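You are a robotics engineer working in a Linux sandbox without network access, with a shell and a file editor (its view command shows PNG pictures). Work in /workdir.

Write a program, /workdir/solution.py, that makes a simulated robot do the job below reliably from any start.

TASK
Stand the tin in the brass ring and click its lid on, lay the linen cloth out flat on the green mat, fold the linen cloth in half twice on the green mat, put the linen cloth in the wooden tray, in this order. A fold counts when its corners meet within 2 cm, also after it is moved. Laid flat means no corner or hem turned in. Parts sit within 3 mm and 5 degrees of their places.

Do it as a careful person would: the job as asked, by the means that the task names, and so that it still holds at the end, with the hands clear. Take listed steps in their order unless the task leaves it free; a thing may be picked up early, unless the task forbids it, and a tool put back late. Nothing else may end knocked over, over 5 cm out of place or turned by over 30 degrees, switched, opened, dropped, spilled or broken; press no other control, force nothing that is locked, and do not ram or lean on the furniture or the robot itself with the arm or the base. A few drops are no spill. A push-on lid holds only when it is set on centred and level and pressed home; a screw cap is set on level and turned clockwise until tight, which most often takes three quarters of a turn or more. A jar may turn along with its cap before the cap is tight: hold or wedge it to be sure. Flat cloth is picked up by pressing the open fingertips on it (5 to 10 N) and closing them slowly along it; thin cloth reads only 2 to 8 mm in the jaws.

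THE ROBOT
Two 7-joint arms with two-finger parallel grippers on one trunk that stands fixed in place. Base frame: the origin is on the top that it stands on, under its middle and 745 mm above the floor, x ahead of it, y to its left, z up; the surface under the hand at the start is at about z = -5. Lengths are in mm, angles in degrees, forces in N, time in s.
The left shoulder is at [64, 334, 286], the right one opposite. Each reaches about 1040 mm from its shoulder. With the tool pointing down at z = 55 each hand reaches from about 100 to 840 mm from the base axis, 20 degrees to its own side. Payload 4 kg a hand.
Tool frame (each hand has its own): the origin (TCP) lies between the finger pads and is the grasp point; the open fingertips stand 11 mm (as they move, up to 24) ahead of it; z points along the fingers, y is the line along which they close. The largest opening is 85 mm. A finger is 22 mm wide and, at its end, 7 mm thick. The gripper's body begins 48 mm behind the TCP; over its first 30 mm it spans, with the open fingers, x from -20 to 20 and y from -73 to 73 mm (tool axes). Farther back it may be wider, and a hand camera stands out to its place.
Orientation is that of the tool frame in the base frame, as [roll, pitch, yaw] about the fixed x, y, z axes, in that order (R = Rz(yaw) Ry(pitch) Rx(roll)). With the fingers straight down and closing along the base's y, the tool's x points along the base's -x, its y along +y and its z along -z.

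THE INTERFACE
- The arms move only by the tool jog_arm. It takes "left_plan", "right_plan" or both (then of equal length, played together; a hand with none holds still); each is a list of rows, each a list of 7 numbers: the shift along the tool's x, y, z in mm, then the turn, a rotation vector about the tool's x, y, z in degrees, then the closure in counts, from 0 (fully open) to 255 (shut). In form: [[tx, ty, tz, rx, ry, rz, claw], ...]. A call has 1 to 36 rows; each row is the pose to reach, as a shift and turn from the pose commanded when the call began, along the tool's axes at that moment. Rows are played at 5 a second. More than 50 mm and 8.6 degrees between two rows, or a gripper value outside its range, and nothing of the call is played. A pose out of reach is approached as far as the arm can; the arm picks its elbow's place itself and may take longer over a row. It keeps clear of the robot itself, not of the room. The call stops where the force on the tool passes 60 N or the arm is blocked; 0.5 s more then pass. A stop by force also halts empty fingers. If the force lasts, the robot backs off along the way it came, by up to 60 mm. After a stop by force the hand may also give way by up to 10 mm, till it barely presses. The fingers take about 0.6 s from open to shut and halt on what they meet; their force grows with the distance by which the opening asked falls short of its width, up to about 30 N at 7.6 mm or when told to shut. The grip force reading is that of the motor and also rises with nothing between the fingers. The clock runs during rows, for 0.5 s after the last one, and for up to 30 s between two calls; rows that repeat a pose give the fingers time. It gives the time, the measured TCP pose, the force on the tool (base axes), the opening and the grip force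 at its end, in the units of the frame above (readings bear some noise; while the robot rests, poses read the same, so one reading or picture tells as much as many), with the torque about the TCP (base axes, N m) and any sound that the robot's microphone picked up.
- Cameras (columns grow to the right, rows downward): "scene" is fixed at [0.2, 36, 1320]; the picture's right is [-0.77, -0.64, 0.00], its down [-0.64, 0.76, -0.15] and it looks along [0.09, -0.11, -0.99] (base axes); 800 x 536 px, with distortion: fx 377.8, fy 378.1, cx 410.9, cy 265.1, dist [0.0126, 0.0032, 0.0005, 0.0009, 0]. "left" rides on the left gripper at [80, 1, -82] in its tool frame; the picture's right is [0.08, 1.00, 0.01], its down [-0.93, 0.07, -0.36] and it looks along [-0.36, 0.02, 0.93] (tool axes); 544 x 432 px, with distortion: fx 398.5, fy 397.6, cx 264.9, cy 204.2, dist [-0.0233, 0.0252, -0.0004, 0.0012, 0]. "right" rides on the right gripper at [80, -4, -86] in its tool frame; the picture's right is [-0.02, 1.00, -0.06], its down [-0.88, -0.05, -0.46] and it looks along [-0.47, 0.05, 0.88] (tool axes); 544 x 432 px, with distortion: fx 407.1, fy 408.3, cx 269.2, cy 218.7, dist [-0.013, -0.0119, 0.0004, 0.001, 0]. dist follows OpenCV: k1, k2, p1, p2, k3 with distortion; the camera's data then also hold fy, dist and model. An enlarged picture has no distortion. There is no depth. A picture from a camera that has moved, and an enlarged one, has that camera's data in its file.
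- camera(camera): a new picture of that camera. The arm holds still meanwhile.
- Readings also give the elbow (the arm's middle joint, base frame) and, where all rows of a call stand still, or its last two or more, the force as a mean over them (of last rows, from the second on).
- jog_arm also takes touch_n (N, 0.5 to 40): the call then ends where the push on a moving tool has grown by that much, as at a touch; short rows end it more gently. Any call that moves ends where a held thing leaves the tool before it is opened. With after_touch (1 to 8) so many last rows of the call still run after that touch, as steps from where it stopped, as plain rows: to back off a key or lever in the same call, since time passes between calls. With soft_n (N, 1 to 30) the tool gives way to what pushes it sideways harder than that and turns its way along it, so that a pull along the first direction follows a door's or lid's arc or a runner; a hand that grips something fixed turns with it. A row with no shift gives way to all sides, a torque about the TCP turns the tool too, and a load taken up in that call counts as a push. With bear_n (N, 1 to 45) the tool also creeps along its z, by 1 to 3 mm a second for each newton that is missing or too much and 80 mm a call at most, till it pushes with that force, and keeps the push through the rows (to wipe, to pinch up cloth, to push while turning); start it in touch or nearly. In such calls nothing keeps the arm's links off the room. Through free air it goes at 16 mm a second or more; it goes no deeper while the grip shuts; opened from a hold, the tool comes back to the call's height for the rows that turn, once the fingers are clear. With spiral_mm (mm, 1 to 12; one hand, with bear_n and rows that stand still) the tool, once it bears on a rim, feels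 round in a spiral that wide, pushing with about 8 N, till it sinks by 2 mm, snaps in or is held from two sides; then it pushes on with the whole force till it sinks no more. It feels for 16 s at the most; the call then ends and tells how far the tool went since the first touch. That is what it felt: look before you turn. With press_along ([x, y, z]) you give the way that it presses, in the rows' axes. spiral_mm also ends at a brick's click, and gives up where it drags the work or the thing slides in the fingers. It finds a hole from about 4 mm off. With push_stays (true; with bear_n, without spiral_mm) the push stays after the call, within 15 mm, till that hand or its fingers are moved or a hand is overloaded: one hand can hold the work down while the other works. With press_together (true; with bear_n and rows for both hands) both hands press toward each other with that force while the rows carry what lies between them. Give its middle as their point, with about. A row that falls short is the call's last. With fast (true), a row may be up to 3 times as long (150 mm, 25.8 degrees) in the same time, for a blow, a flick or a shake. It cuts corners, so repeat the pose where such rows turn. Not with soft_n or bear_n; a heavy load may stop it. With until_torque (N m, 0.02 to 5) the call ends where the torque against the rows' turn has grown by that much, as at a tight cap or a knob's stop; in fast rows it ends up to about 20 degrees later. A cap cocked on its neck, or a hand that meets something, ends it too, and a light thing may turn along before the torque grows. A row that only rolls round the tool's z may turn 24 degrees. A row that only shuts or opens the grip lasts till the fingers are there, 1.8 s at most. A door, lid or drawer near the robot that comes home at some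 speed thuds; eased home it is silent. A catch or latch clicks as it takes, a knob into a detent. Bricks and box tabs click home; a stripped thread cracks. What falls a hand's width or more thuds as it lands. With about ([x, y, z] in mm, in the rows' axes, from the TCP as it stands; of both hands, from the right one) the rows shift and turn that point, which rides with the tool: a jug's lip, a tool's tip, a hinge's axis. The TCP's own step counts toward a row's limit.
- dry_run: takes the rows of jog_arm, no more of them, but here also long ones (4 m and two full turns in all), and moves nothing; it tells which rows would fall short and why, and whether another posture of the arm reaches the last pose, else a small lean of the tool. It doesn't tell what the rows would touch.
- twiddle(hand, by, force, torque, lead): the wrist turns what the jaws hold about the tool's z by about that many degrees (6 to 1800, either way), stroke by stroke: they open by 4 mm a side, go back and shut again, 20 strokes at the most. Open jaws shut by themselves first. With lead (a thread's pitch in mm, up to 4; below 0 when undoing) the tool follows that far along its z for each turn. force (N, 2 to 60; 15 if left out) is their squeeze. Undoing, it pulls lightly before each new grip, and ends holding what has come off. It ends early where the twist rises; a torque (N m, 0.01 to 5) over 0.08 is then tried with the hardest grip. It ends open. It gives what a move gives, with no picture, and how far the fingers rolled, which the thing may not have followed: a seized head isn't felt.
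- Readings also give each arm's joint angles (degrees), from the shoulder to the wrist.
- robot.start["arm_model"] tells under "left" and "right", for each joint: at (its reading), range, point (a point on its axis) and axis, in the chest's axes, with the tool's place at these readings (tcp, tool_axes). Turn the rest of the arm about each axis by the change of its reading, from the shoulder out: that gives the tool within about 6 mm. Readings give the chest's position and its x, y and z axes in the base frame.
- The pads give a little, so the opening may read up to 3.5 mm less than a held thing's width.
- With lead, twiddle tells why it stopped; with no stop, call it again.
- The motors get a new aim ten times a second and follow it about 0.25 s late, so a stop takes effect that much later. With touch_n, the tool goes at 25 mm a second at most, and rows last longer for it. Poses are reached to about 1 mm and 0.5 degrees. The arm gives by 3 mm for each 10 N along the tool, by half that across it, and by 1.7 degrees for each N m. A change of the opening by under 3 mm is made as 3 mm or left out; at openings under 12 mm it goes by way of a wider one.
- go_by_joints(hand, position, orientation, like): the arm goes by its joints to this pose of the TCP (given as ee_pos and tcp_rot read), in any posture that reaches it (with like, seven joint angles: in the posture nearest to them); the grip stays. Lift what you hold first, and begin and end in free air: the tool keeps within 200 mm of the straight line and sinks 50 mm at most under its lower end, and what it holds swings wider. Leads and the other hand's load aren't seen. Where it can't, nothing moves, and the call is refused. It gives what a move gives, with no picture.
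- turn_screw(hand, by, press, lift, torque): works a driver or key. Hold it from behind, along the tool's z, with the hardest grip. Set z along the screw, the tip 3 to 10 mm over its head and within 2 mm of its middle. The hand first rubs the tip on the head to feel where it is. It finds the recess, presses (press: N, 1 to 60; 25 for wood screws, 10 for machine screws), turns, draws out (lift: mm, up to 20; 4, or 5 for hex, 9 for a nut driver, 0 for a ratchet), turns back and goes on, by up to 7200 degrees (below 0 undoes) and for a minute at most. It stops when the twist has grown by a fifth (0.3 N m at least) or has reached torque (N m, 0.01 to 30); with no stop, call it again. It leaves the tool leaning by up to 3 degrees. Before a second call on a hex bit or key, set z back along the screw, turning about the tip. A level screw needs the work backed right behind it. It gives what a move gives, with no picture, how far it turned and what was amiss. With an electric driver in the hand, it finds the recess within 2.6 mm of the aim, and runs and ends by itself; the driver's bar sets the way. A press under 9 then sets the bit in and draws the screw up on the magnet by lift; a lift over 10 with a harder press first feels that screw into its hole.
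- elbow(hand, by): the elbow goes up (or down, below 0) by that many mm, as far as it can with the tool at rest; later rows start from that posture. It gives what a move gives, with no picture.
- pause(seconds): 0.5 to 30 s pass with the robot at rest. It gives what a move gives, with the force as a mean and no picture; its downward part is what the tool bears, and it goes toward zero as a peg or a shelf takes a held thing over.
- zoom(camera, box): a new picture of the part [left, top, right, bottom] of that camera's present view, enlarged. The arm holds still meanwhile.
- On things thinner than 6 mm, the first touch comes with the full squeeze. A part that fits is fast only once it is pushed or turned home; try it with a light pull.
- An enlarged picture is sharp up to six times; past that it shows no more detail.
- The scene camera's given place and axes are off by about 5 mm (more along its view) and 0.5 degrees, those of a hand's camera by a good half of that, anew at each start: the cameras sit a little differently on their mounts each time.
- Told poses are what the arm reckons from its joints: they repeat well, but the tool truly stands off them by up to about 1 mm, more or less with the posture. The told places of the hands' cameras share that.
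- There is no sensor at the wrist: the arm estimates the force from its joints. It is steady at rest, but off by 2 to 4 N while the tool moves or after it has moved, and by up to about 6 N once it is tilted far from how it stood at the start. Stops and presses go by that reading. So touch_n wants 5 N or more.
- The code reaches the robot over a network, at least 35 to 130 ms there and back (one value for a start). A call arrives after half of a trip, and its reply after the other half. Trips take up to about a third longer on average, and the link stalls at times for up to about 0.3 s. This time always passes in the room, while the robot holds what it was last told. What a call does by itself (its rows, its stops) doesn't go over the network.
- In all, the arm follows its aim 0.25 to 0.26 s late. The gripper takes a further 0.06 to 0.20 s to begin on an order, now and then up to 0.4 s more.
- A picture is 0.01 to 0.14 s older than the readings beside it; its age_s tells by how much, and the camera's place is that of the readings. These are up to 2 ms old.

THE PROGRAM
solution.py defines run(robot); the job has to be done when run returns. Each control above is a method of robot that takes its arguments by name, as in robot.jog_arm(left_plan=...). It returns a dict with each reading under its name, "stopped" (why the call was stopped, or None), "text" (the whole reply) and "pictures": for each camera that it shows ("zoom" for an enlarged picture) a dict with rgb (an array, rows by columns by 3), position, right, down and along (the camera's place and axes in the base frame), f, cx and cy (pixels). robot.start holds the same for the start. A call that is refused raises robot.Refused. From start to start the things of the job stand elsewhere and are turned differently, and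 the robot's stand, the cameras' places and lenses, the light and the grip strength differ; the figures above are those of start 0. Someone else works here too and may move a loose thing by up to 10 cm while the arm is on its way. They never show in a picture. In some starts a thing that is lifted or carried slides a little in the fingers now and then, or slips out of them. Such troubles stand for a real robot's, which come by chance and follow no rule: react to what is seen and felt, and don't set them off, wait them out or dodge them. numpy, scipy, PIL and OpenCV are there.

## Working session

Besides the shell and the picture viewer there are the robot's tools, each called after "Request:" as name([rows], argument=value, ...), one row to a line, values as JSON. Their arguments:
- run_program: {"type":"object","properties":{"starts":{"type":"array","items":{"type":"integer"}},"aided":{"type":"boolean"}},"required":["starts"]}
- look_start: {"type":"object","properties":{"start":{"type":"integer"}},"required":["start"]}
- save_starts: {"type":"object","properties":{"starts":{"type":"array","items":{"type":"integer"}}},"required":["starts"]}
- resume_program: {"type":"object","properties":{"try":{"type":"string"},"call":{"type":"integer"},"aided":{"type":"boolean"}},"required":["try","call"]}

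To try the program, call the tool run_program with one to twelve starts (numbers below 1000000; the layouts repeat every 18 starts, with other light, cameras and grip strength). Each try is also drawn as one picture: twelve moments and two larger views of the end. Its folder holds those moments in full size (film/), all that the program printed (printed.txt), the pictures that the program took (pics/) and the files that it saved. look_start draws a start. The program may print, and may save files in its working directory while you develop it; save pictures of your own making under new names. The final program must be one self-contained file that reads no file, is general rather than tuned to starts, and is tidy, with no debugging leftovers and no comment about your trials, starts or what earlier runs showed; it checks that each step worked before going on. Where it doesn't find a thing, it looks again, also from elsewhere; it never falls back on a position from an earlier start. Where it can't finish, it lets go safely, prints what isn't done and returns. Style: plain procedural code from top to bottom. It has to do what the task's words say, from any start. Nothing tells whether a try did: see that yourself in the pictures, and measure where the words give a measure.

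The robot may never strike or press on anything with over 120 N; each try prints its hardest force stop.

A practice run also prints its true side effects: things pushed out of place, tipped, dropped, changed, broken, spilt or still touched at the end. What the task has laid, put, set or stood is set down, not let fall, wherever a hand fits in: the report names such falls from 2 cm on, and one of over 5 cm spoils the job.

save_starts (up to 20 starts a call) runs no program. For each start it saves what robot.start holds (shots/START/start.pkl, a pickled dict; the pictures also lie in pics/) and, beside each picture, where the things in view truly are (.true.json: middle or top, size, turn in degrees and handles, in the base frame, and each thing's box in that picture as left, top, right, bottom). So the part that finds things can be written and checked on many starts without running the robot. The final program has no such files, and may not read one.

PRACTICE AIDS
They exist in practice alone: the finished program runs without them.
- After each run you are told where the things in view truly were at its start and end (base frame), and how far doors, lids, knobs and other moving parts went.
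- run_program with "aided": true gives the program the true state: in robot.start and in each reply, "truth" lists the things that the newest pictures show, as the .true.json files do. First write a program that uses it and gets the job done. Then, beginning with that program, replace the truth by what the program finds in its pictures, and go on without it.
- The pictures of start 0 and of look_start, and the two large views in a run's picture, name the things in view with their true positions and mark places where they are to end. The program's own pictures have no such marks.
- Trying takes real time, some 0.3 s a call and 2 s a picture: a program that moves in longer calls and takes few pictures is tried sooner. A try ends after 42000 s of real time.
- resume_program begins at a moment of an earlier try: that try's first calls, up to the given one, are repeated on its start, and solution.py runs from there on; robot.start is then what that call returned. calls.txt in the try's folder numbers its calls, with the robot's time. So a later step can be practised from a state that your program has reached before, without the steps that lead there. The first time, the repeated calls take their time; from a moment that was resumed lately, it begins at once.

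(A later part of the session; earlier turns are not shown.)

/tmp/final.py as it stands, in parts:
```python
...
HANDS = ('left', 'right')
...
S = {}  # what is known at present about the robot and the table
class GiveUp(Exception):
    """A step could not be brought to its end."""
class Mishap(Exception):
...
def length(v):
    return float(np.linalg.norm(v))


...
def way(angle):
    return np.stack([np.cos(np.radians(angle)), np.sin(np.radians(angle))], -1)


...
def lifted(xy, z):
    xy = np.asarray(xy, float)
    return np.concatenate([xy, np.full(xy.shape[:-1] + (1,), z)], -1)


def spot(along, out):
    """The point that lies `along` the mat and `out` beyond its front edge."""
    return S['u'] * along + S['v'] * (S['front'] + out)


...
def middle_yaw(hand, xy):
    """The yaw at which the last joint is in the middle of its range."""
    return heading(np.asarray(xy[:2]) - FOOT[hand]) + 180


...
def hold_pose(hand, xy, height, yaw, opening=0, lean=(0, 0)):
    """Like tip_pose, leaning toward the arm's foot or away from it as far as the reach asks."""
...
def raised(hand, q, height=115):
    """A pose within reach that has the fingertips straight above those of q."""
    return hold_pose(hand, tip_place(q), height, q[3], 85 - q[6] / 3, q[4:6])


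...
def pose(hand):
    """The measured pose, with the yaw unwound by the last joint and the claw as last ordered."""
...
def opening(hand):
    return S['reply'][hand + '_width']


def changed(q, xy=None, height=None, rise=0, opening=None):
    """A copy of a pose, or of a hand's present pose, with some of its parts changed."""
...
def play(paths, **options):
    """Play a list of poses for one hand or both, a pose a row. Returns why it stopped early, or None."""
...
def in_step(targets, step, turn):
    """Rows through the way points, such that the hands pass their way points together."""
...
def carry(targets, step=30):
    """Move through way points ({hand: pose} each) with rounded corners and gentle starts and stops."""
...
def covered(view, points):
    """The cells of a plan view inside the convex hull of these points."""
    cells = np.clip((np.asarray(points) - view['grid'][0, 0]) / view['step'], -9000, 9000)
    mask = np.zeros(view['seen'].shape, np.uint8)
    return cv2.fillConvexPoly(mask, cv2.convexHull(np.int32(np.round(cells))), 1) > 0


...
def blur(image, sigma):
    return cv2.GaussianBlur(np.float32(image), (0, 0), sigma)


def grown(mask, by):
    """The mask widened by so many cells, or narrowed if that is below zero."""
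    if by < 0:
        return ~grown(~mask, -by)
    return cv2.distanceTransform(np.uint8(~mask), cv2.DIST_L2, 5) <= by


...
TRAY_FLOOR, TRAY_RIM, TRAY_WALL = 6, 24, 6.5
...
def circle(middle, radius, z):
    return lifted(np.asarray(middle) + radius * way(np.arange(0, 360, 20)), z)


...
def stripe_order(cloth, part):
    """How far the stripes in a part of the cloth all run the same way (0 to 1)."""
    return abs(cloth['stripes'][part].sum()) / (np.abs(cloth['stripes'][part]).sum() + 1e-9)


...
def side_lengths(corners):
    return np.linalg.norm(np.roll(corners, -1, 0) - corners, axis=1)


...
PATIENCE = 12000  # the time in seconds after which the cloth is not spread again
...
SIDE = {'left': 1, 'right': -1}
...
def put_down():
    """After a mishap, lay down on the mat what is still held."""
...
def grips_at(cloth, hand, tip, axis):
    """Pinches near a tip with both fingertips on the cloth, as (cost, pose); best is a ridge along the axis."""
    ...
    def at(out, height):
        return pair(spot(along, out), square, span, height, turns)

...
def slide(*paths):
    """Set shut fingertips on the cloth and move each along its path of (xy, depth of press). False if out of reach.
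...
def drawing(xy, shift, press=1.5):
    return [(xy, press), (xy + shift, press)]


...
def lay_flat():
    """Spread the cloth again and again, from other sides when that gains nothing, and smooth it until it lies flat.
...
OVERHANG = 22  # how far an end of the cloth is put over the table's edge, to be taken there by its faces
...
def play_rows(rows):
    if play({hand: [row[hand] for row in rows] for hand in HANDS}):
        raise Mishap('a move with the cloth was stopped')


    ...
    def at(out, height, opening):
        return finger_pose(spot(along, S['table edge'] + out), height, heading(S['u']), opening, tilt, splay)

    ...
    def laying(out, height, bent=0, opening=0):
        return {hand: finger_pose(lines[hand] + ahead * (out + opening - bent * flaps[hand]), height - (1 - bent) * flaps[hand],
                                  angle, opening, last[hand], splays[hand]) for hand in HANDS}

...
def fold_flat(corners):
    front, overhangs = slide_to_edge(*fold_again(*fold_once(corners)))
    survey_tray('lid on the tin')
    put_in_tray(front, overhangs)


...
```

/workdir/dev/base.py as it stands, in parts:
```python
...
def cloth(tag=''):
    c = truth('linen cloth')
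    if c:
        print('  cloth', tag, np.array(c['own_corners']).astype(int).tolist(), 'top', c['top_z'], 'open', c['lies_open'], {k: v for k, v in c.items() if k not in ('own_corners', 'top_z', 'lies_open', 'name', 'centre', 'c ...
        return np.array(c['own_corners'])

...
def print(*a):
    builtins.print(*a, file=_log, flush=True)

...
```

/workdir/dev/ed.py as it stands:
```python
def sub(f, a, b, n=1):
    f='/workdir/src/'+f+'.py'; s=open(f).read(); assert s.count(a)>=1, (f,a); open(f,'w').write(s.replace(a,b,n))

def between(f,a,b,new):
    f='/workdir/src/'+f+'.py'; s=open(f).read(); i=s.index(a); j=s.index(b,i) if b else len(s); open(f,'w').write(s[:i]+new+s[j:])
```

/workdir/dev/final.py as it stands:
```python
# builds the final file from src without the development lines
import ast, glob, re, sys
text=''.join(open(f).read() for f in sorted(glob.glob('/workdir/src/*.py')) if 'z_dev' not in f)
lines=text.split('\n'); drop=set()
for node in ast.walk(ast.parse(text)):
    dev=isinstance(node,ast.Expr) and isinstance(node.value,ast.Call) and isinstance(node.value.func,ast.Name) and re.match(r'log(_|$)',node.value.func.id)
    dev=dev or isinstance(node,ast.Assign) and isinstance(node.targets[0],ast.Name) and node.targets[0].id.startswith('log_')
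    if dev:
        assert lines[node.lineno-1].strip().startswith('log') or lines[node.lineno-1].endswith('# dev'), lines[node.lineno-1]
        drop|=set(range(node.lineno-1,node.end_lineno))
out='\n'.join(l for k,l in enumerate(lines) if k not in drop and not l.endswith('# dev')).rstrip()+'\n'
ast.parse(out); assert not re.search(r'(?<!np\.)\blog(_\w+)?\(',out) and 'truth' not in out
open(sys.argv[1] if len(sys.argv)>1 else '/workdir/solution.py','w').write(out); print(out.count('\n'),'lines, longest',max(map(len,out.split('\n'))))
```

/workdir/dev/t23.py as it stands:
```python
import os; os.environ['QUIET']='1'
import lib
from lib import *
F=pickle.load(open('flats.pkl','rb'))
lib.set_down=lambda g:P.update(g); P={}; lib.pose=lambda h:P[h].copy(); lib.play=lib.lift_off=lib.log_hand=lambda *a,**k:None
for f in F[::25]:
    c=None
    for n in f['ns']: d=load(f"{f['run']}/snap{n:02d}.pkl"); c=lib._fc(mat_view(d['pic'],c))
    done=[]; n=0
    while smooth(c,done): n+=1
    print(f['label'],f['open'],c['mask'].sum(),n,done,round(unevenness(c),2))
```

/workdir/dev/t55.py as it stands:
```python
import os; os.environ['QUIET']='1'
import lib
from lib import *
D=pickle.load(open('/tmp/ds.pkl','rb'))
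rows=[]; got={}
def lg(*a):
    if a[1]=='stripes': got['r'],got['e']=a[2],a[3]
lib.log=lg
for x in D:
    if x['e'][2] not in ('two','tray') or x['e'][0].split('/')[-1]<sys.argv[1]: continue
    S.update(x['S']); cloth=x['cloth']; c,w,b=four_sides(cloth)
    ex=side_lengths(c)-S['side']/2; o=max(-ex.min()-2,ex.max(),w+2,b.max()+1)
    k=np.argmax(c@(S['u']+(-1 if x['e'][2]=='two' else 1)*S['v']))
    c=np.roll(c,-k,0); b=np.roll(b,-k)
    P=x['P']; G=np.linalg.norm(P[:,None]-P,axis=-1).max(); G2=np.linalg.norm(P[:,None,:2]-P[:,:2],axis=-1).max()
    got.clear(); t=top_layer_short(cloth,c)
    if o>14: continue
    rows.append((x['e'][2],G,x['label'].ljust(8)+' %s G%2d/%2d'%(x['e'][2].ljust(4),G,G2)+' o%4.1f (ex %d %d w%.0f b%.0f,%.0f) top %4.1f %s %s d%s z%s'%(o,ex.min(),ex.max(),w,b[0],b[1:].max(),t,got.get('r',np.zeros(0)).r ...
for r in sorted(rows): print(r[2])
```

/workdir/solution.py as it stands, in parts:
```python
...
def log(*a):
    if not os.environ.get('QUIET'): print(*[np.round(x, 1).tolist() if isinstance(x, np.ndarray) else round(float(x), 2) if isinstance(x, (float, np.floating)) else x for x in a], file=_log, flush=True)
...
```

View /workdir/out/m1.png

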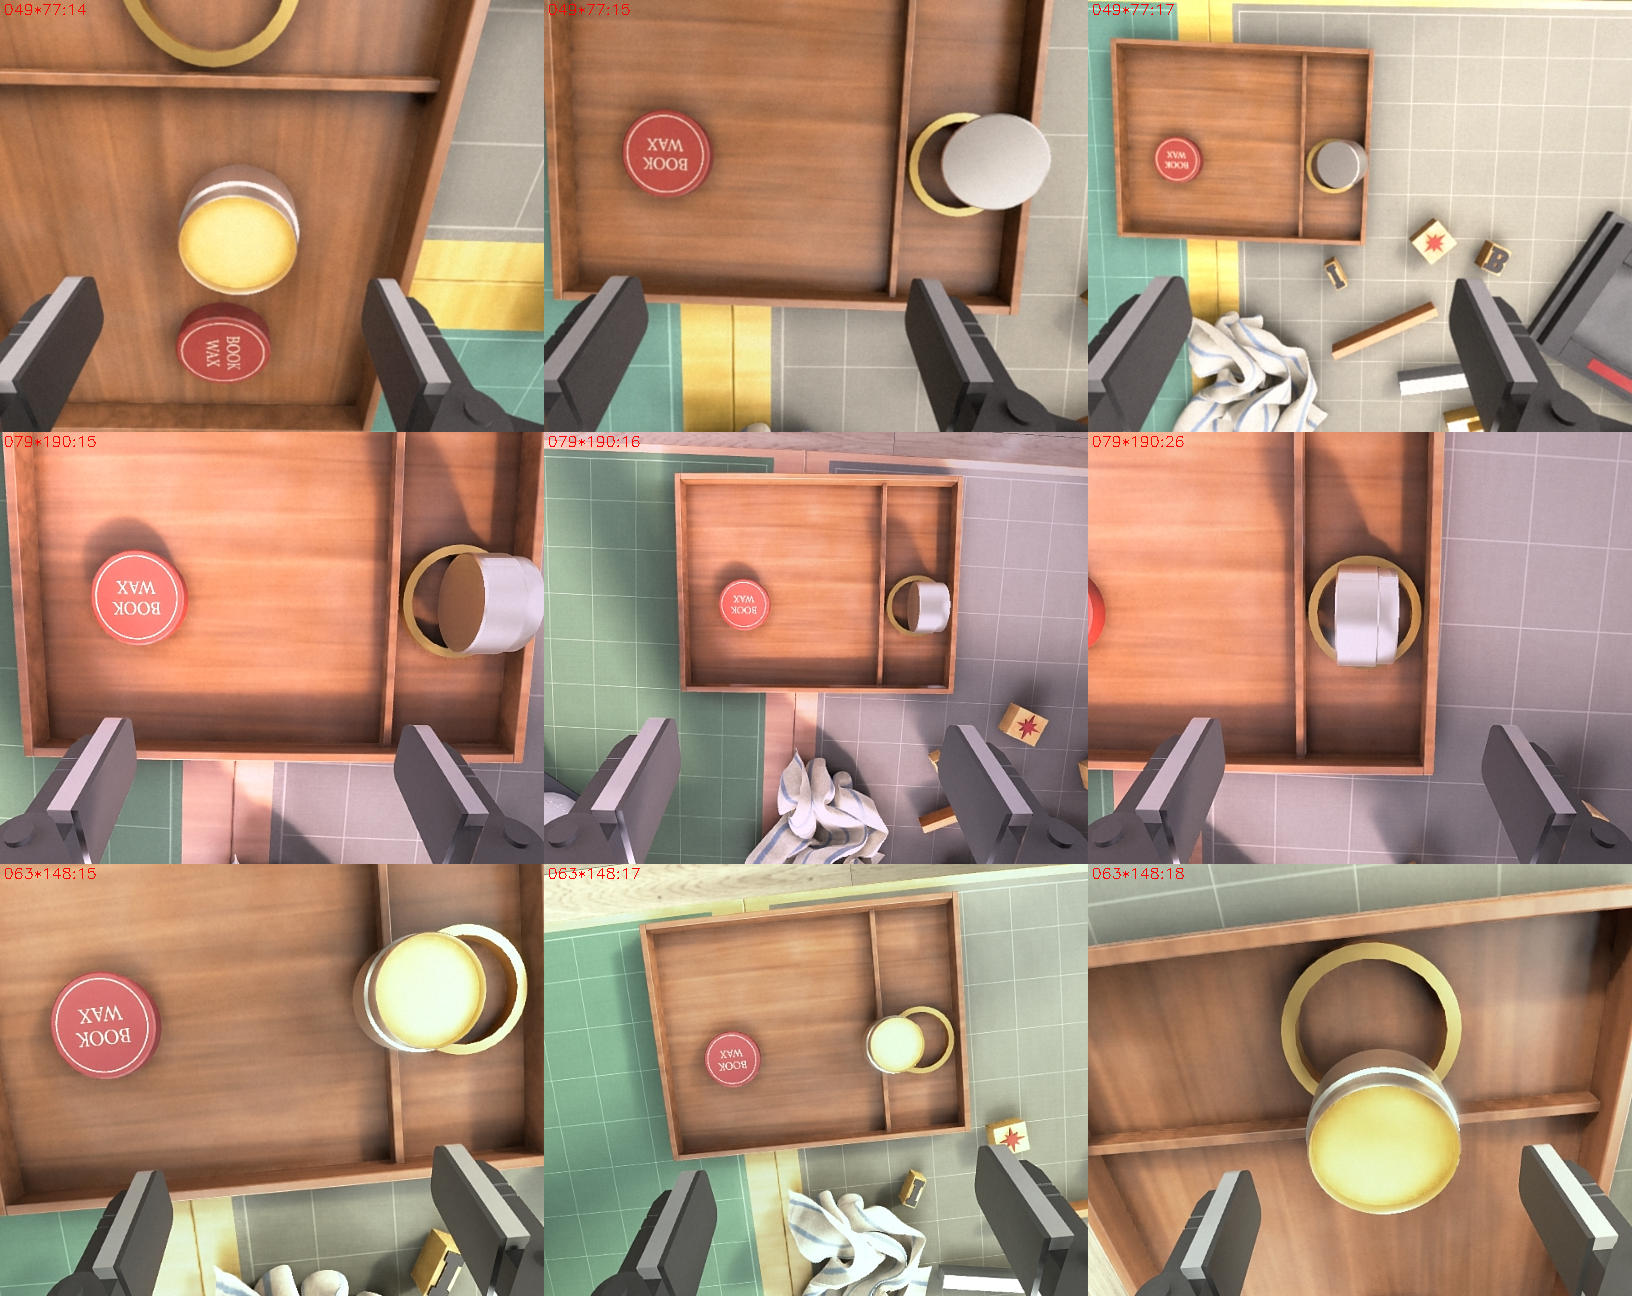

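```bash
cd /workdir/dev && cat > e44.py <<'EOF'
from ed import sub, between
between('f_fold', "    for attempt in range(14):", None, """    while True:
        corners = lay_flat()
        S['leeway'] = np.interp(S['reply']['clock'], [PATIENCE / 4, PATIENCE], [0, 5])
        try:
            return fold_flat(corners)
        except Mishap as mishap:
            log('MISHAP', mishap)
            put_down()


""")
sub('e_cloth', "raise GiveUp('the cloth would not lie flat')", "raise GiveUp('the cloth could not be laid flat and folded neatly in time')")
sub('a_core', '''class Mishap(Exception):
    """The cloth slipped or came to lie badly, so that the work on it has to begin again."""''',
 '''class Mishap(GiveUp):
    """A move failed, or the cloth slipped or came to lie badly. The work on the cloth can begin again after that."""''')
sub('a_core', "raise GiveUp('a pose is out of", "raise Mishap('a pose is out of")
sub('d_clothsee', """    density = blur(stripes, 35)
    if density.max() < .02:
        return None
    labels = ndimage.label(grown(stripes & (blur(stripes, 5) > .12), 22))[0]
""", """    lines = stripes & (blur(stripes, 5) > .12)
    if blur(stripes, 35).max() < .02 or not lines.any():
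        return None
    labels = ndimage.label(grown(lines, 22))[0]
""")
EOF
python3 e44.py; python3 - <<'EOF'
s=open('/workdir/dev/final.py').read()
s=s.replace("ast.parse(out);","out=out.replace('except Mishap as mishap:','except Mishap:')\nast.parse(out);")
open('/workdir/dev/final.py','w').write(s)
EOF
python3 final.py; cd ..; cat > dev/lint.py <<'EOF'
import ast,re,sys,builtins
src=open('/workdir/solution.py').read(); tree=ast.parse(src)
loads={n.id for n in ast.walk(tree) if isinstance(n,ast.Name) and isinstance(n.ctx,ast.Load)}
top=set()
for n in tree.body:
    if isinstance(n,(ast.FunctionDef,ast.ClassDef)): top.add(n.name)
    elif isinstance(n,ast.Assign): top|={x.id for t in n.targets for x in ast.walk(t) if isinstance(x,ast.Name)}
    elif isinstance(n,(ast.Import,ast.ImportFrom)): top|={a.asname or a.name for a in n.names}
print('unused top',top-loads-{'run'})
for f in tree.body:
    if isinstance(f,ast.FunctionDef):
        st={n.id for n in ast.walk(f) if isinstance(n,ast.Name) and isinstance(n.ctx,ast.Store)}|{a.arg for a in ast.walk(f) if isinstance(a,ast.arg)}|{n.name for n in ast.walk(f) if isinstance(n,(ast.FunctionDef,ast.ExceptHandler)) and n is not f and n.name}
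        ld={n.id for n in ast.walk(f) if isinstance(n,ast.Name) and isinstance(n.ctx,ast.Load)}
        if st-ld-{'_'}: print(f.name,'unused',st-ld-{'_'})
        if ld-st-top-set(dir(builtins)): print(f.name,'undefined',ld-st-top-set(dir(builtins)))
        if st&top: print(f.name,'shadows',st&top)
for k,l in enumerate(src.split('\n')):
    if len(l)>125: print(k+1,len(l))
EOF
python3 dev/lint.py; grep -n "#" solution.py | cut -c1-170
```

```text
1832 lines, longest 131
unused top set()
claw shadows {'opening'}
tip_ahead shadows {'opening'}
tip_pose shadows {'opening'}
hold_pose shadows {'opening'}
changed shadows {'rise', 'opening'}
project shadows {'grown'}
covered shadows {'cells'}
outline shadows {'run'}
fit_line shadows {'spread'}
four_sides shadows {'run'}
pinch_poses shadows {'opening'}
gathering shadows {'press'}
hem_likeness unused {'edge'}
hem_likeness shadows {'run'}
slide shadows {'press'}
drawing shadows {'press'}
finger_pose shadows {'opening'}
scoop_poses shadows {'opening'}
fold_again shadows {'opening'}
put_in_tray shadows {'opening'}
927 129
1213 131
1492 126
1570 129
1571 131
1672 127
1679 130
1743 128
1754 126
1773 126
21:S = {}  # what is known at present about the robot and the table
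32:# ---------------------------------------------------------------- geometry
148:# ---------------------------------------------------------------- moving the arms
284:# ---------------------------------------------------------------- pictures
436:# ---------------------------------------------------------------- the mat, the tray and the round things
443:# For each round thing: the usual height of its top over the mat and the mix of colours in which it stands out.
547:# ---------------------------------------------------------------- getting to know the table
662:# ---------------------------------------------------------------- the tin and its lid
804:# ---------------------------------------------------------------- seeing the cloth
1006:# ---------------------------------------------------------------- handling the cloth
1009:PATIENCE = 12000  # the time in seconds after which the cloth is not spread again
1010:PINCH = 42  # the opening from which the fingertips gather a ridge of cloth
1011:HELD = .5  # the jaws read more than this with cloth in them
1487:# ---------------------------------------------------------------- folding the cloth and putting it away
1489:OVERHANG = 22  # how far an end of the cloth is put over the table's edge, to be taken there by its faces
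1490:INSET = 21  # how far from the corners of that end the hands take it
1491:NEAT, FAIR = 7.5, 10.5  # how far the outline may be off after the second fold, and at other times
1492:ARC = (.03, 30), (.2, 92), (.42, 150), (.6, 150), (.8, 98), (.94, 52), (1, 22), (1, 9)  # (share of the way, height) in a fold
1493:FOUR_LAYERS = 2.2  # the jaws read more than this on the cloth folded twice
1622:    middle = (left + right) / 2 + way(axis + 90) * 3.5  # the half that comes to lie underneath loses a little in the fold
1630:    less = np.interp(edge_tilt('right', along, OVERHANG, 0), [20, 26], [8, 6])  # a steep hand misses an end that droops
1645:    grazing = (run_up, half - 12), (165, half - 30)  # the hems are brushed backward before they bear any weight
1679:    play_rows([at(1, 9, w) for w in (13, 20, 27, 34)] + [at(1 + k / 60, 12 + 3 * k, 34) for k in range(6)])  # tips the flaps over
1783:# ---------------------------------------------------------------- the whole job
```

```bash
cd /workdir && for n in 927 1213 1492 1570 1571 1672 1679 1743 1754 1773; do sed -n ${n}p solution.py; done; awk 'length>120' solution.py | wc -l; awk 'length>120 && length<=125 {print NR": "$0}' solution.py
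```

```text
        faults = [(angle - 90) / 18, skew / 14, max(side[2] for side in sides) / 1.3, max(blunt - 2, 0) / 2.5, (1 - order) / .35]
        for (left_cost, left), (right_cost, right) in product(grips_at(cloth, 'left', a, axis), grips_at(cloth, 'right', b, axis)):
ARC = (.03, 30), (.2, 92), (.42, 150), (.6, 150), (.8, 98), (.94, 52), (1, 22), (1, 9)  # (share of the way, height) in a fold
        below, shutting = ([at(pin + w * cos, np.interp(w, [13, touching - 10, touching], [6, 8, 3]) - w * sin, w) for w in part]
                           for part in (np.linspace(wide, touching + 4, 3), (*np.linspace(touching, 13, 6), 20, 20, 16, 13, 0, 0)))
    last = {hand: next((tilt for tilt in range(0, 24, 2) if usable(hand, one(hand, 1.04, 9, 34, tilt))), 24) for hand in HANDS}
    play_rows([at(1, 9, w) for w in (13, 20, 27, 34)] + [at(1 + k / 60, 12 + 3 * k, 34) for k in range(6)])  # tips the flaps over
        return {hand: finger_pose(lines[hand] + ahead * (out + opening - bent * flaps[hand]), height - (1 - bent) * flaps[hand],
                 for on, up, gap in ((0, 6, 9), (0, 6, 13), (0, 8, 13), (.3, 14, 13), (.7, 20, 13), (1, 26, 13), (1, 48, 13))]
    """Fold the cloth and put it in the tray. If it comes out badly, begin again, and in time judge a little less strictly."""
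32
532:         mask = view['seen'] & ((np.linalg.norm((tint - wood) * [1, .6], axis=-1) < tolerance) | (tint[..., 0] > wood[0]))
813:     free = covered(view, [spot(along, out) for along in (S['end'], S['far end']) for out in (0, S['back'] - S['front'])])
816:               [circle([0, 0], 58, z0), circle([-60, 0], 58, z0), circle([10, 0], 62, z0 + 90), circle([-30, 0], 40, 350)]]
830:     stripes = grown(view['seen'], -8) & (np.minimum(thin, dark) > contrast) & (light > np.median(light[view['seen']]) + .05)
846:         view.update(picture=earlier['picture'], seen=view['seen'] | earlier['seen'], free=view['free'] | earlier['free'])
933:     """The quadrangle that fits the outline: its corners, and how far the outline strays from its sides and each corner."""
937:     runs = [edge[(a + np.arange(max((b - a) % len(edge), 20))) % len(edge)][6:-6] for a, b in zip(ends, np.roll(ends, -1))]
962:     """The row and column at which a stripe, followed toward the first column, stops or jogs aside onto a lower layer."""
976:     """How far the top layer ends short of the first of these corners, going by where its nearest stripes run and end."""
1084:     apart = {hand: raised(hand, changed(hand, pose(hand)[:2] + SIDE[hand] * way(axis) * 28), pose(hand)[2] - S['z0'] - 8)
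1131:     """Find the cloth by its stripes, lift it clear of its neighbours by one end and lay it down at the place of work."""
1151:             carry([{'right': hold_pose('right', *point, grip[3])} for point in ((xy, 60), ((xy + middle) / 2, 330))], 38)
1314:     """How far beyond the mat's edge a held side may be let go. Cloth that unfolds there would draw the rest off the table.
1355:     plan = min(plans, key=lambda plan: sum(length(q[4:6]) + abs(q[3] - middle_yaw(hand, q)) / 30 - SIDE[hand] * q[1] / 50
1370:     """Slide a spread cloth that reaches over the front edge back by its rear corners. False if they are not in order."""
1388:     return slide(*(drawing(xy, -110 * S['v']) for xy in ((left, right) if length(left - right) > 190 else [band.mean(0)])))
1469:                 S['side'], S['stripe order'] = side_lengths(corners).mean(), stripe_order(cloth, grown(cloth['mask'], -10))
1549:     """How far the folded cloth reaches beyond the table where each hand will take it, as seen and as its depth tells."""
1550:     places = [spot(corner @ S['u'] - SIDE[hand] * INSET, S['table edge'] + OVERHANG) for hand, corner in zip(HANDS, front)]
1622:     middle = (left + right) / 2 + way(axis + 90) * 3.5  # the half that comes to lie underneath loses a little in the fold
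1625:              for q in pinch_poses(hand, middle + SIDE[hand] * way(axis) * span / 2, axis) if abs(q[3] - axis - turn) < 1}
1690:     """Slide the folded cloth under the left hand's open fingertips through a quarter turn, until its open side overhangs.
```

```bash
cd /workdir/dev && cp ../solution.py /tmp/before.py && cat > e45.py <<'EOF'
from ed import sub, between
sub('b_vision', """        mask = view['seen'] & ((np.linalg.norm((tint - wood) * [1, .6], axis=-1) < tolerance) | (tint[..., 0] > wood[0]))
""", """        alike = np.linalg.norm((tint - wood) * [1, .6], axis=-1) < tolerance
        mask = view['seen'] & (alike | (tint[..., 0] > wood[0]))
""")
sub('b_vision', """        grown = 1 + k1 * r + k2 * r * r + k3 * r ** 3
        x, y = x * grown + 2 * p1 * x * y + p2 * (r + 2 * x * x), y * grown +""", """        scale = 1 + k1 * r + k2 * r * r + k3 * r ** 3
        x, y = x * scale + 2 * p1 * x * y + p2 * (r + 2 * x * x), y * scale +""")
sub('b_vision', "    cells = np.clip((np.asarray(points)", "    places = np.clip((np.asarray(points)")
sub('b_vision', "np.int32(np.round(cells))", "np.int32(np.round(places))")
sub('d_clothsee', """    free = covered(view, [spot(along, out) for along in (S['end'], S['far end']) for out in (0, S['back'] - S['front'])])
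""", """    free = covered(view, [spot(*corner) for corner in product((S['end'], S['far end']), (0, S['back'] - S['front']))])
""")
sub('d_clothsee', """    hiding = [[lifted(tray, z0), lifted(tray, z0 + TRAY_RIM + 2)],
              [circle([0, 0], 58, z0), circle([-60, 0], 58, z0), circle([10, 0], 62, z0 + 90), circle([-30, 0], 40, 350)]]
""", """    trunk = circle([0, 0], 58, z0), circle([-60, 0], 58, z0), circle([10, 0], 62, z0 + 90), circle([-30, 0], 40, 350)
    hiding = [[lifted(tray, z0), lifted(tray, z0 + TRAY_RIM + 2)], trunk]
""")
sub('d_clothsee', """ > contrast) & (light > np.median(light[view['seen']]) + .05)
""", """ > contrast)
    stripes &= light > np.median(light[view['seen']]) + .05
""")
sub('d_clothsee', """seen=view['seen'] | earlier['seen'], free=""", """seen=view['seen'] | earlier['seen'],
                    free=""")
sub('d_clothsee', """        faults = [(angle - 90) / 18, skew / 14, max(side[2] for side in sides) / 1.3, max(blunt - 2, 0) / 2.5, (1 - order) / .35]
""", """        bent = max(side[2] for side in sides)
        faults = [(angle - 90) / 18, skew / 14, bent / 1.3, max(blunt - 2, 0) / 2.5, (1 - order) / .35]
""")
sub('d_clothsee', "The quadrangle that fits the outline: its corners, and how far the outline strays from its sides and each corner.",
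    "The corners of the quadrangle that fits the outline, and how far that strays from its sides and each corner.")
sub('d_clothsee', "[6:-6] for a, b in zip(ends", "[6:-6]\n            for a, b in zip(ends")
sub('d_clothsee', "The row and column at which a stripe, followed toward the first column, stops or jogs aside onto a lower layer.",
    "The row and column where a stripe, followed toward the first column, stops or jogs onto a lower layer.")
sub('d_clothsee', "going by where its nearest stripes run and end.", "going by its nearest stripes.")
sub('e_cloth', """    apart = {hand: raised(hand, changed(hand, pose(hand)[:2] + SIDE[hand] * way(axis) * 28), pose(hand)[2] - S['z0'] - 8)
             for hand in HANDS}
""", """    apart = {hand: raised(hand, changed(q, q[:2] + SIDE[hand] * way(axis) * 28), q[2] - S['z0'] - 8)
             for hand, q in zip(HANDS, map(pose, HANDS))}
""")
sub('e_cloth', "lift it clear of its neighbours by one end and lay it down at the place of work.", "lift it clear of its neighbours by one end and take it to the place of work.")
sub('e_cloth', """            carry([{'right': hold_pose('right', *point, grip[3])} for point in ((xy, 60), ((xy + middle) / 2, 330))], 38)
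""", """            upward = (xy, 60), ((xy + middle) / 2, 330)
            carry([{'right': hold_pose('right', *point, grip[3])} for point in upward], 38)
""")
sub('e_cloth', """    edge, count = cloth['edge'], len(cloth['edge'])
    run, first = min(""", """    count = len(cloth['edge'])
    run, first = min(""")
sub('e_cloth', """        for (left_cost, left), (right_cost, right) in product(grips_at(cloth, 'left', a, axis), grips_at(cloth, 'right', b, axis)):
""", """        grips = grips_at(cloth, 'left', a, axis), grips_at(cloth, 'right', b, axis)
        for (left_cost, left), (right_cost, right) in product(*grips):
""")
sub('e_cloth', "How far beyond the mat's edge a held side may be let go. Cloth that unfolds there would draw the rest off the table.",
    "How far beyond the mat a held side may be let go. Cloth that unfolds there would draw the rest off the table.")
sub('e_cloth', """    plan = min(plans, key=lambda plan: sum(length(q[4:6]) + abs(q[3] - middle_yaw(hand, q)) / 30 - SIDE[hand] * q[1] / 50
                                           for hand in plan for q in plan[hand]))
""", """    plan = min(plans, key=lambda plan: sum(length(q[4:6]) + abs(q[3] - middle_yaw(hand, q)) / 30
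                                           - SIDE[hand] * q[1] / 50 for hand in plan for q in plan[hand]))
""")
sub('e_cloth', "False if they are not in order.", "False if that cannot be done.")
sub('e_cloth', """    return slide(*(drawing(xy, -110 * S['v']) for xy in ((left, right) if length(left - right) > 190 else [band.mean(0)])))
""", """    places = (left, right) if length(left - right) > 190 else [band.mean(0)]
    return slide(*(drawing(xy, -110 * S['v']) for xy in places))
""")
sub('e_cloth', """                S['side'], S['stripe order'] = side_lengths(corners).mean(), stripe_order(cloth, grown(cloth['mask'], -10))
""", """                S['side'] = side_lengths(corners).mean()
                S['stripe order'] = stripe_order(cloth, grown(cloth['mask'], -10))
""")
sub('f_fold', """ARC = (.03, 30), (.2, 92), (.42, 150), (.6, 150), (.8, 98), (.94, 52), (1, 22), (1, 9)  # (share of the way, height) in a fold
FOUR_LAYERS = 2.2  # the jaws read more than this on the cloth folded twice
""", """FOUR_LAYERS = 2.2  # the jaws read more than this on the cloth folded twice

# The hands' way in the second fold, as (share of the way, height).
ARC = (.03, 30), (.2, 92), (.42, 150), (.6, 150), (.8, 98), (.94, 52), (1, 22), (1, 9)
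""")
sub('f_fold', "where each hand will take it, as seen and as its depth tells.", "where each hand will take it, by sight and by its depth.")
sub('f_fold', "S['table edge'] + OVERHANG) for hand, corner in zip(HANDS, front)]", "S['table edge'] + OVERHANG)\n              for hand, corner in zip(HANDS, front)]")
sub('f_fold', """        below, shutting = ([at(pin + w * cos, np.interp(w, [13, touching - 10, touching], [6, 8, 3]) - w * sin, w) for w in part]
                           for part in (np.linspace(wide, touching + 4, 3), (*np.linspace(touching, 13, 6), 20, 20, 16, 13, 0, 0)))
""", """        openings = np.linspace(wide, touching + 4, 3), (*np.linspace(touching, 13, 6), 20, 20, 16, 13, 0, 0)
        below, shutting = ([at(pin + w * cos, np.interp(w, [13, touching - 10, touching], [6, 8, 3]) - w * sin, w)
                            for w in part] for part in openings)
""")
sub('f_fold', "# the half that comes to lie underneath loses a little in the fold", "# the lower half loses a little in the fold")
sub('f_fold', "span / 2, axis) if abs(q[3] - axis - turn) < 1}", "span / 2, axis)\n             if abs(q[3] - axis - turn) < 1}")
sub('f_fold', "34, tilt))), 24) for hand in HANDS}", "34, tilt))), 24)\n            for hand in HANDS}")
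sub('f_fold', """    play_rows([at(1, 9, w) for w in (13, 20, 27, 34)] + [at(1 + k / 60, 12 + 3 * k, 34) for k in range(6)])  # tips the flaps over
""", """    tipping_flaps = [at(1 + k / 60, 12 + 3 * k, 34) for k in range(6)]
    play_rows([at(1, 9, w) for w in (13, 20, 27, 34)] + tipping_flaps)
""")
sub('f_fold', """bent * flaps[hand]), height - (1 - bent) * flaps[hand],
                                  angle, opening, last[hand], splays[hand]) for hand in HANDS}
""", """bent * flaps[hand]),
                                  height - (1 - bent) * flaps[hand], angle, opening, last[hand], splays[hand])
                for hand in HANDS}
""")
between('f_fold', "    play({hand: [laying(end + on", "    play(in_step([{hand: changed(hand, pose(hand)[:2] + S['u'] * 45", """    leaving = (0, 6, 9), (0, 6, 13), (0, 8, 13), (.3, 14, 13), (.7, 20, 13), (1, 26, 13), (1, 48, 13)
    play({hand: [laying(end + on * max(flaps[hand] - 18, 0), TRAY_FLOOR + up, 1, max(opening(hand), 4) + gap)[hand]
                 for on, up, gap in leaving] for hand in HANDS})
""")
sub('f_fold', "If it comes out badly, begin again, and in time judge a little less strictly.", "If it comes out badly, begin again, and in time judge less strictly.")
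EOF
python3 e45.py; python3 final.py; cd ..; python3 dev/lint.py | grep -v shadows; diff /tmp/before.py solution.py | grep -c '^>' ; cd dev; python3 t23.py | tail -3; python3 t55.py 090 | wc -l; cd ..; sed -n '/^def put_in_tray/,$p' solution.py; cp -r src src_102
```

```text
1849 lines, longest 122
unused top set()
58
125 56 0.93 106800 2 [[2, 5], [0, 5], [2, 7], [6, 3], [6, 1]] 2.5
132 73 0.95 111899 7 [[4, 1], [0, 3], [6, 1], [2, 7], [6, 3], 'square', 'square', 'square'] 3.02
142 61 0.94 108270 6 [[0, 3], [6, 3], [2, 5], [4, 1], [0, 5], [4, 7], [2, 7]] 2.38
25
def put_in_tray(front, overhangs):
    """Take the folded cloth by its open side, all four corners in one hand, and draw it in over the tray's rear rim."""
    half, square = S['side'] / 2, heading(S['u'])
    bay, angle, size = S['bay']
    angle = square + wrap(angle - square)
    ahead, rim = way(angle - 90), -size[1] / 2 - TRAY_WALL
    lines = {hand: bay + way(angle) * SIDE[hand] * (length(front[0] - front[1]) / 2 - INSET) for hand in HANDS}
    splays, last = {'right': min(16 * toward_right_foot(front[1] @ S['u']), 0)}, {'left': 25, 'right': 0}
    for hand in ('right', 'left'):
        splays.setdefault(hand, abs(splays['right']) + 14)
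        while splays[hand] < 60 and not near_enough(hand, *(
                finger_pose(lines[hand] + ahead * out, height, angle, 0, last[hand], splays[hand])
                for out, height in ((rim - 25, half + 35), (half / 2 + 5, 45)))):
            splays[hand] += 1
    held, tilts, flaps = take_at_edge(front, overhangs, splays)
    if opening('left') < FOUR_LAYERS:
        raise Mishap('not all corners came into the jaws')

    def lifting(t, height):
        return {hand: finger_pose(held[hand] - (S['v'] * 70 + S['u'] * 90 * t) * t, height - flaps[hand], square, 0,
                                  tilts[hand] * (1 - t) + last[hand] * t, splays[hand]) for hand in HANDS}

    def laying(out, height, bent=0, opening=0):
        return {hand: finger_pose(lines[hand] + ahead * (out + opening - bent * flaps[hand]),
                                  height - (1 - bent) * flaps[hand], angle, opening, last[hand], splays[hand])
                for hand in HANDS}

    carry([lifting(.15, 55), lifting(.55, half - 10), lifting(1, half + 35)], 18)
    check_held()
    carry([laying(rim - 22, half + 40)], 20)
    end = min(half / 2, size[1] / 2 - 35 + flaps['left'])
    carry([laying(rim - 22, half + 12), laying(rim + 15, half), laying(end - 30, 45, 1), laying(end, 25, 1),
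           laying(end, TRAY_FLOOR + 6, 1)], 16)
    check_held()
    leaving = (0, 6, 9), (0, 6, 13), (0, 8, 13), (.3, 14, 13), (.7, 20, 13), (1, 26, 13), (1, 48, 13)
    play({hand: [laying(end + on * max(flaps[hand] - 18, 0), TRAY_FLOOR + up, 1, max(opening(hand), 4) + gap)[hand]
                 for on, up, gap in leaving] for hand in HANDS})
    play(in_step([{hand: changed(hand, pose(hand)[:2] + S['u'] * 45 - S['v'] * 30, rise=90) for hand in HANDS}], 25, 7))
    park('left')
    cloth = find_cloth_in_bay(look_at(bay, 360))
    folded_ends(cloth, True, FAIR)
    if cloth['hidden'].mean() > .2:
        raise Mishap('the cloth lies on the tray\'s rim')
    check_open_corner(cloth, S['u'] + S['v'], find_cloth_in_bay)
    park('right')


def fold_flat(corners):
    front, overhangs = slide_to_edge(*fold_again(*fold_once(corners)))
    survey_tray('lid on the tin')
    put_in_tray(front, overhangs)


def fold_and_put_away():
    """Fold the cloth and put it in the tray. If it comes out badly, begin again, and in time judge less strictly."""
    while True:
        corners = lay_flat()
        S['leeway'] = np.interp(S['reply']['clock'], [PATIENCE / 4, PATIENCE], [0, 5])
        try:
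            return fold_flat(corners)
        except Mishap:
            put_down()


# ---------------------------------------------------------------- the whole job

def wake_up(robot):
    S.update({'robot': robot, 'reply': robot.start, 'z0': 0., 'mount error': np.zeros(6), 'heard': '',
              'claw': {hand: claw(robot.start[hand + '_width']) for hand in HANDS},
              'pressed': {hand: 0 for hand in HANDS},
              'dice': np.random.default_rng(0), 'fetches': 0, 'crumpled': [], 'clearest': {}, 'snags': []})
    q = pose('right')
    S['mount'] = reframed(robot.start['pictures']['right'], -tool_axes(q).T @ q[:3], tool_axes(q).T)


def survey():
    survey_mat()
    calibrate_camera()
    survey_tray('ring')
    survey_edges()


def deal_with_cloth():
    survey_tray('lid on the tin')
    S['work'] = max((corners_of(*S['tray']) @ S['u']).max() + 195, FOOT['right'] @ S['u'] - 50)
    feel_table_edge()
    fold_and_put_away()


def let_go_safely():
    """Set down what is still held and take both hands up."""
    if 'work' in S:
        put_down()
    for hand in HANDS:
        if claw(opening(hand) - 5) < S['claw'][hand]:
            touch_down(hand, changed(hand, height=15))
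            play({hand: [changed(hand, opening=opening(hand) + 16)] * 2})
        rise(hand)


def run(robot):
    wake_up(robot)
    steps = [(survey, 'finding the mat, the tray and the ring'),
             (stand_tin_in_ring, 'standing the tin in the ring'),
             (click_lid_on, 'clicking the lid on'),
             (deal_with_cloth, 'laying the cloth flat, folding it twice and putting it in the tray')]
    try:
        while steps:
            steps[0][0]()
            steps.pop(0)
    except (GiveUp, robot.Refused) as reason:
        print('Stopped: %s. Not done: %s.' % (reason, '; '.join(name for _, name in steps)))
        with suppress(GiveUp, robot.Refused):
            let_go_safely()
```

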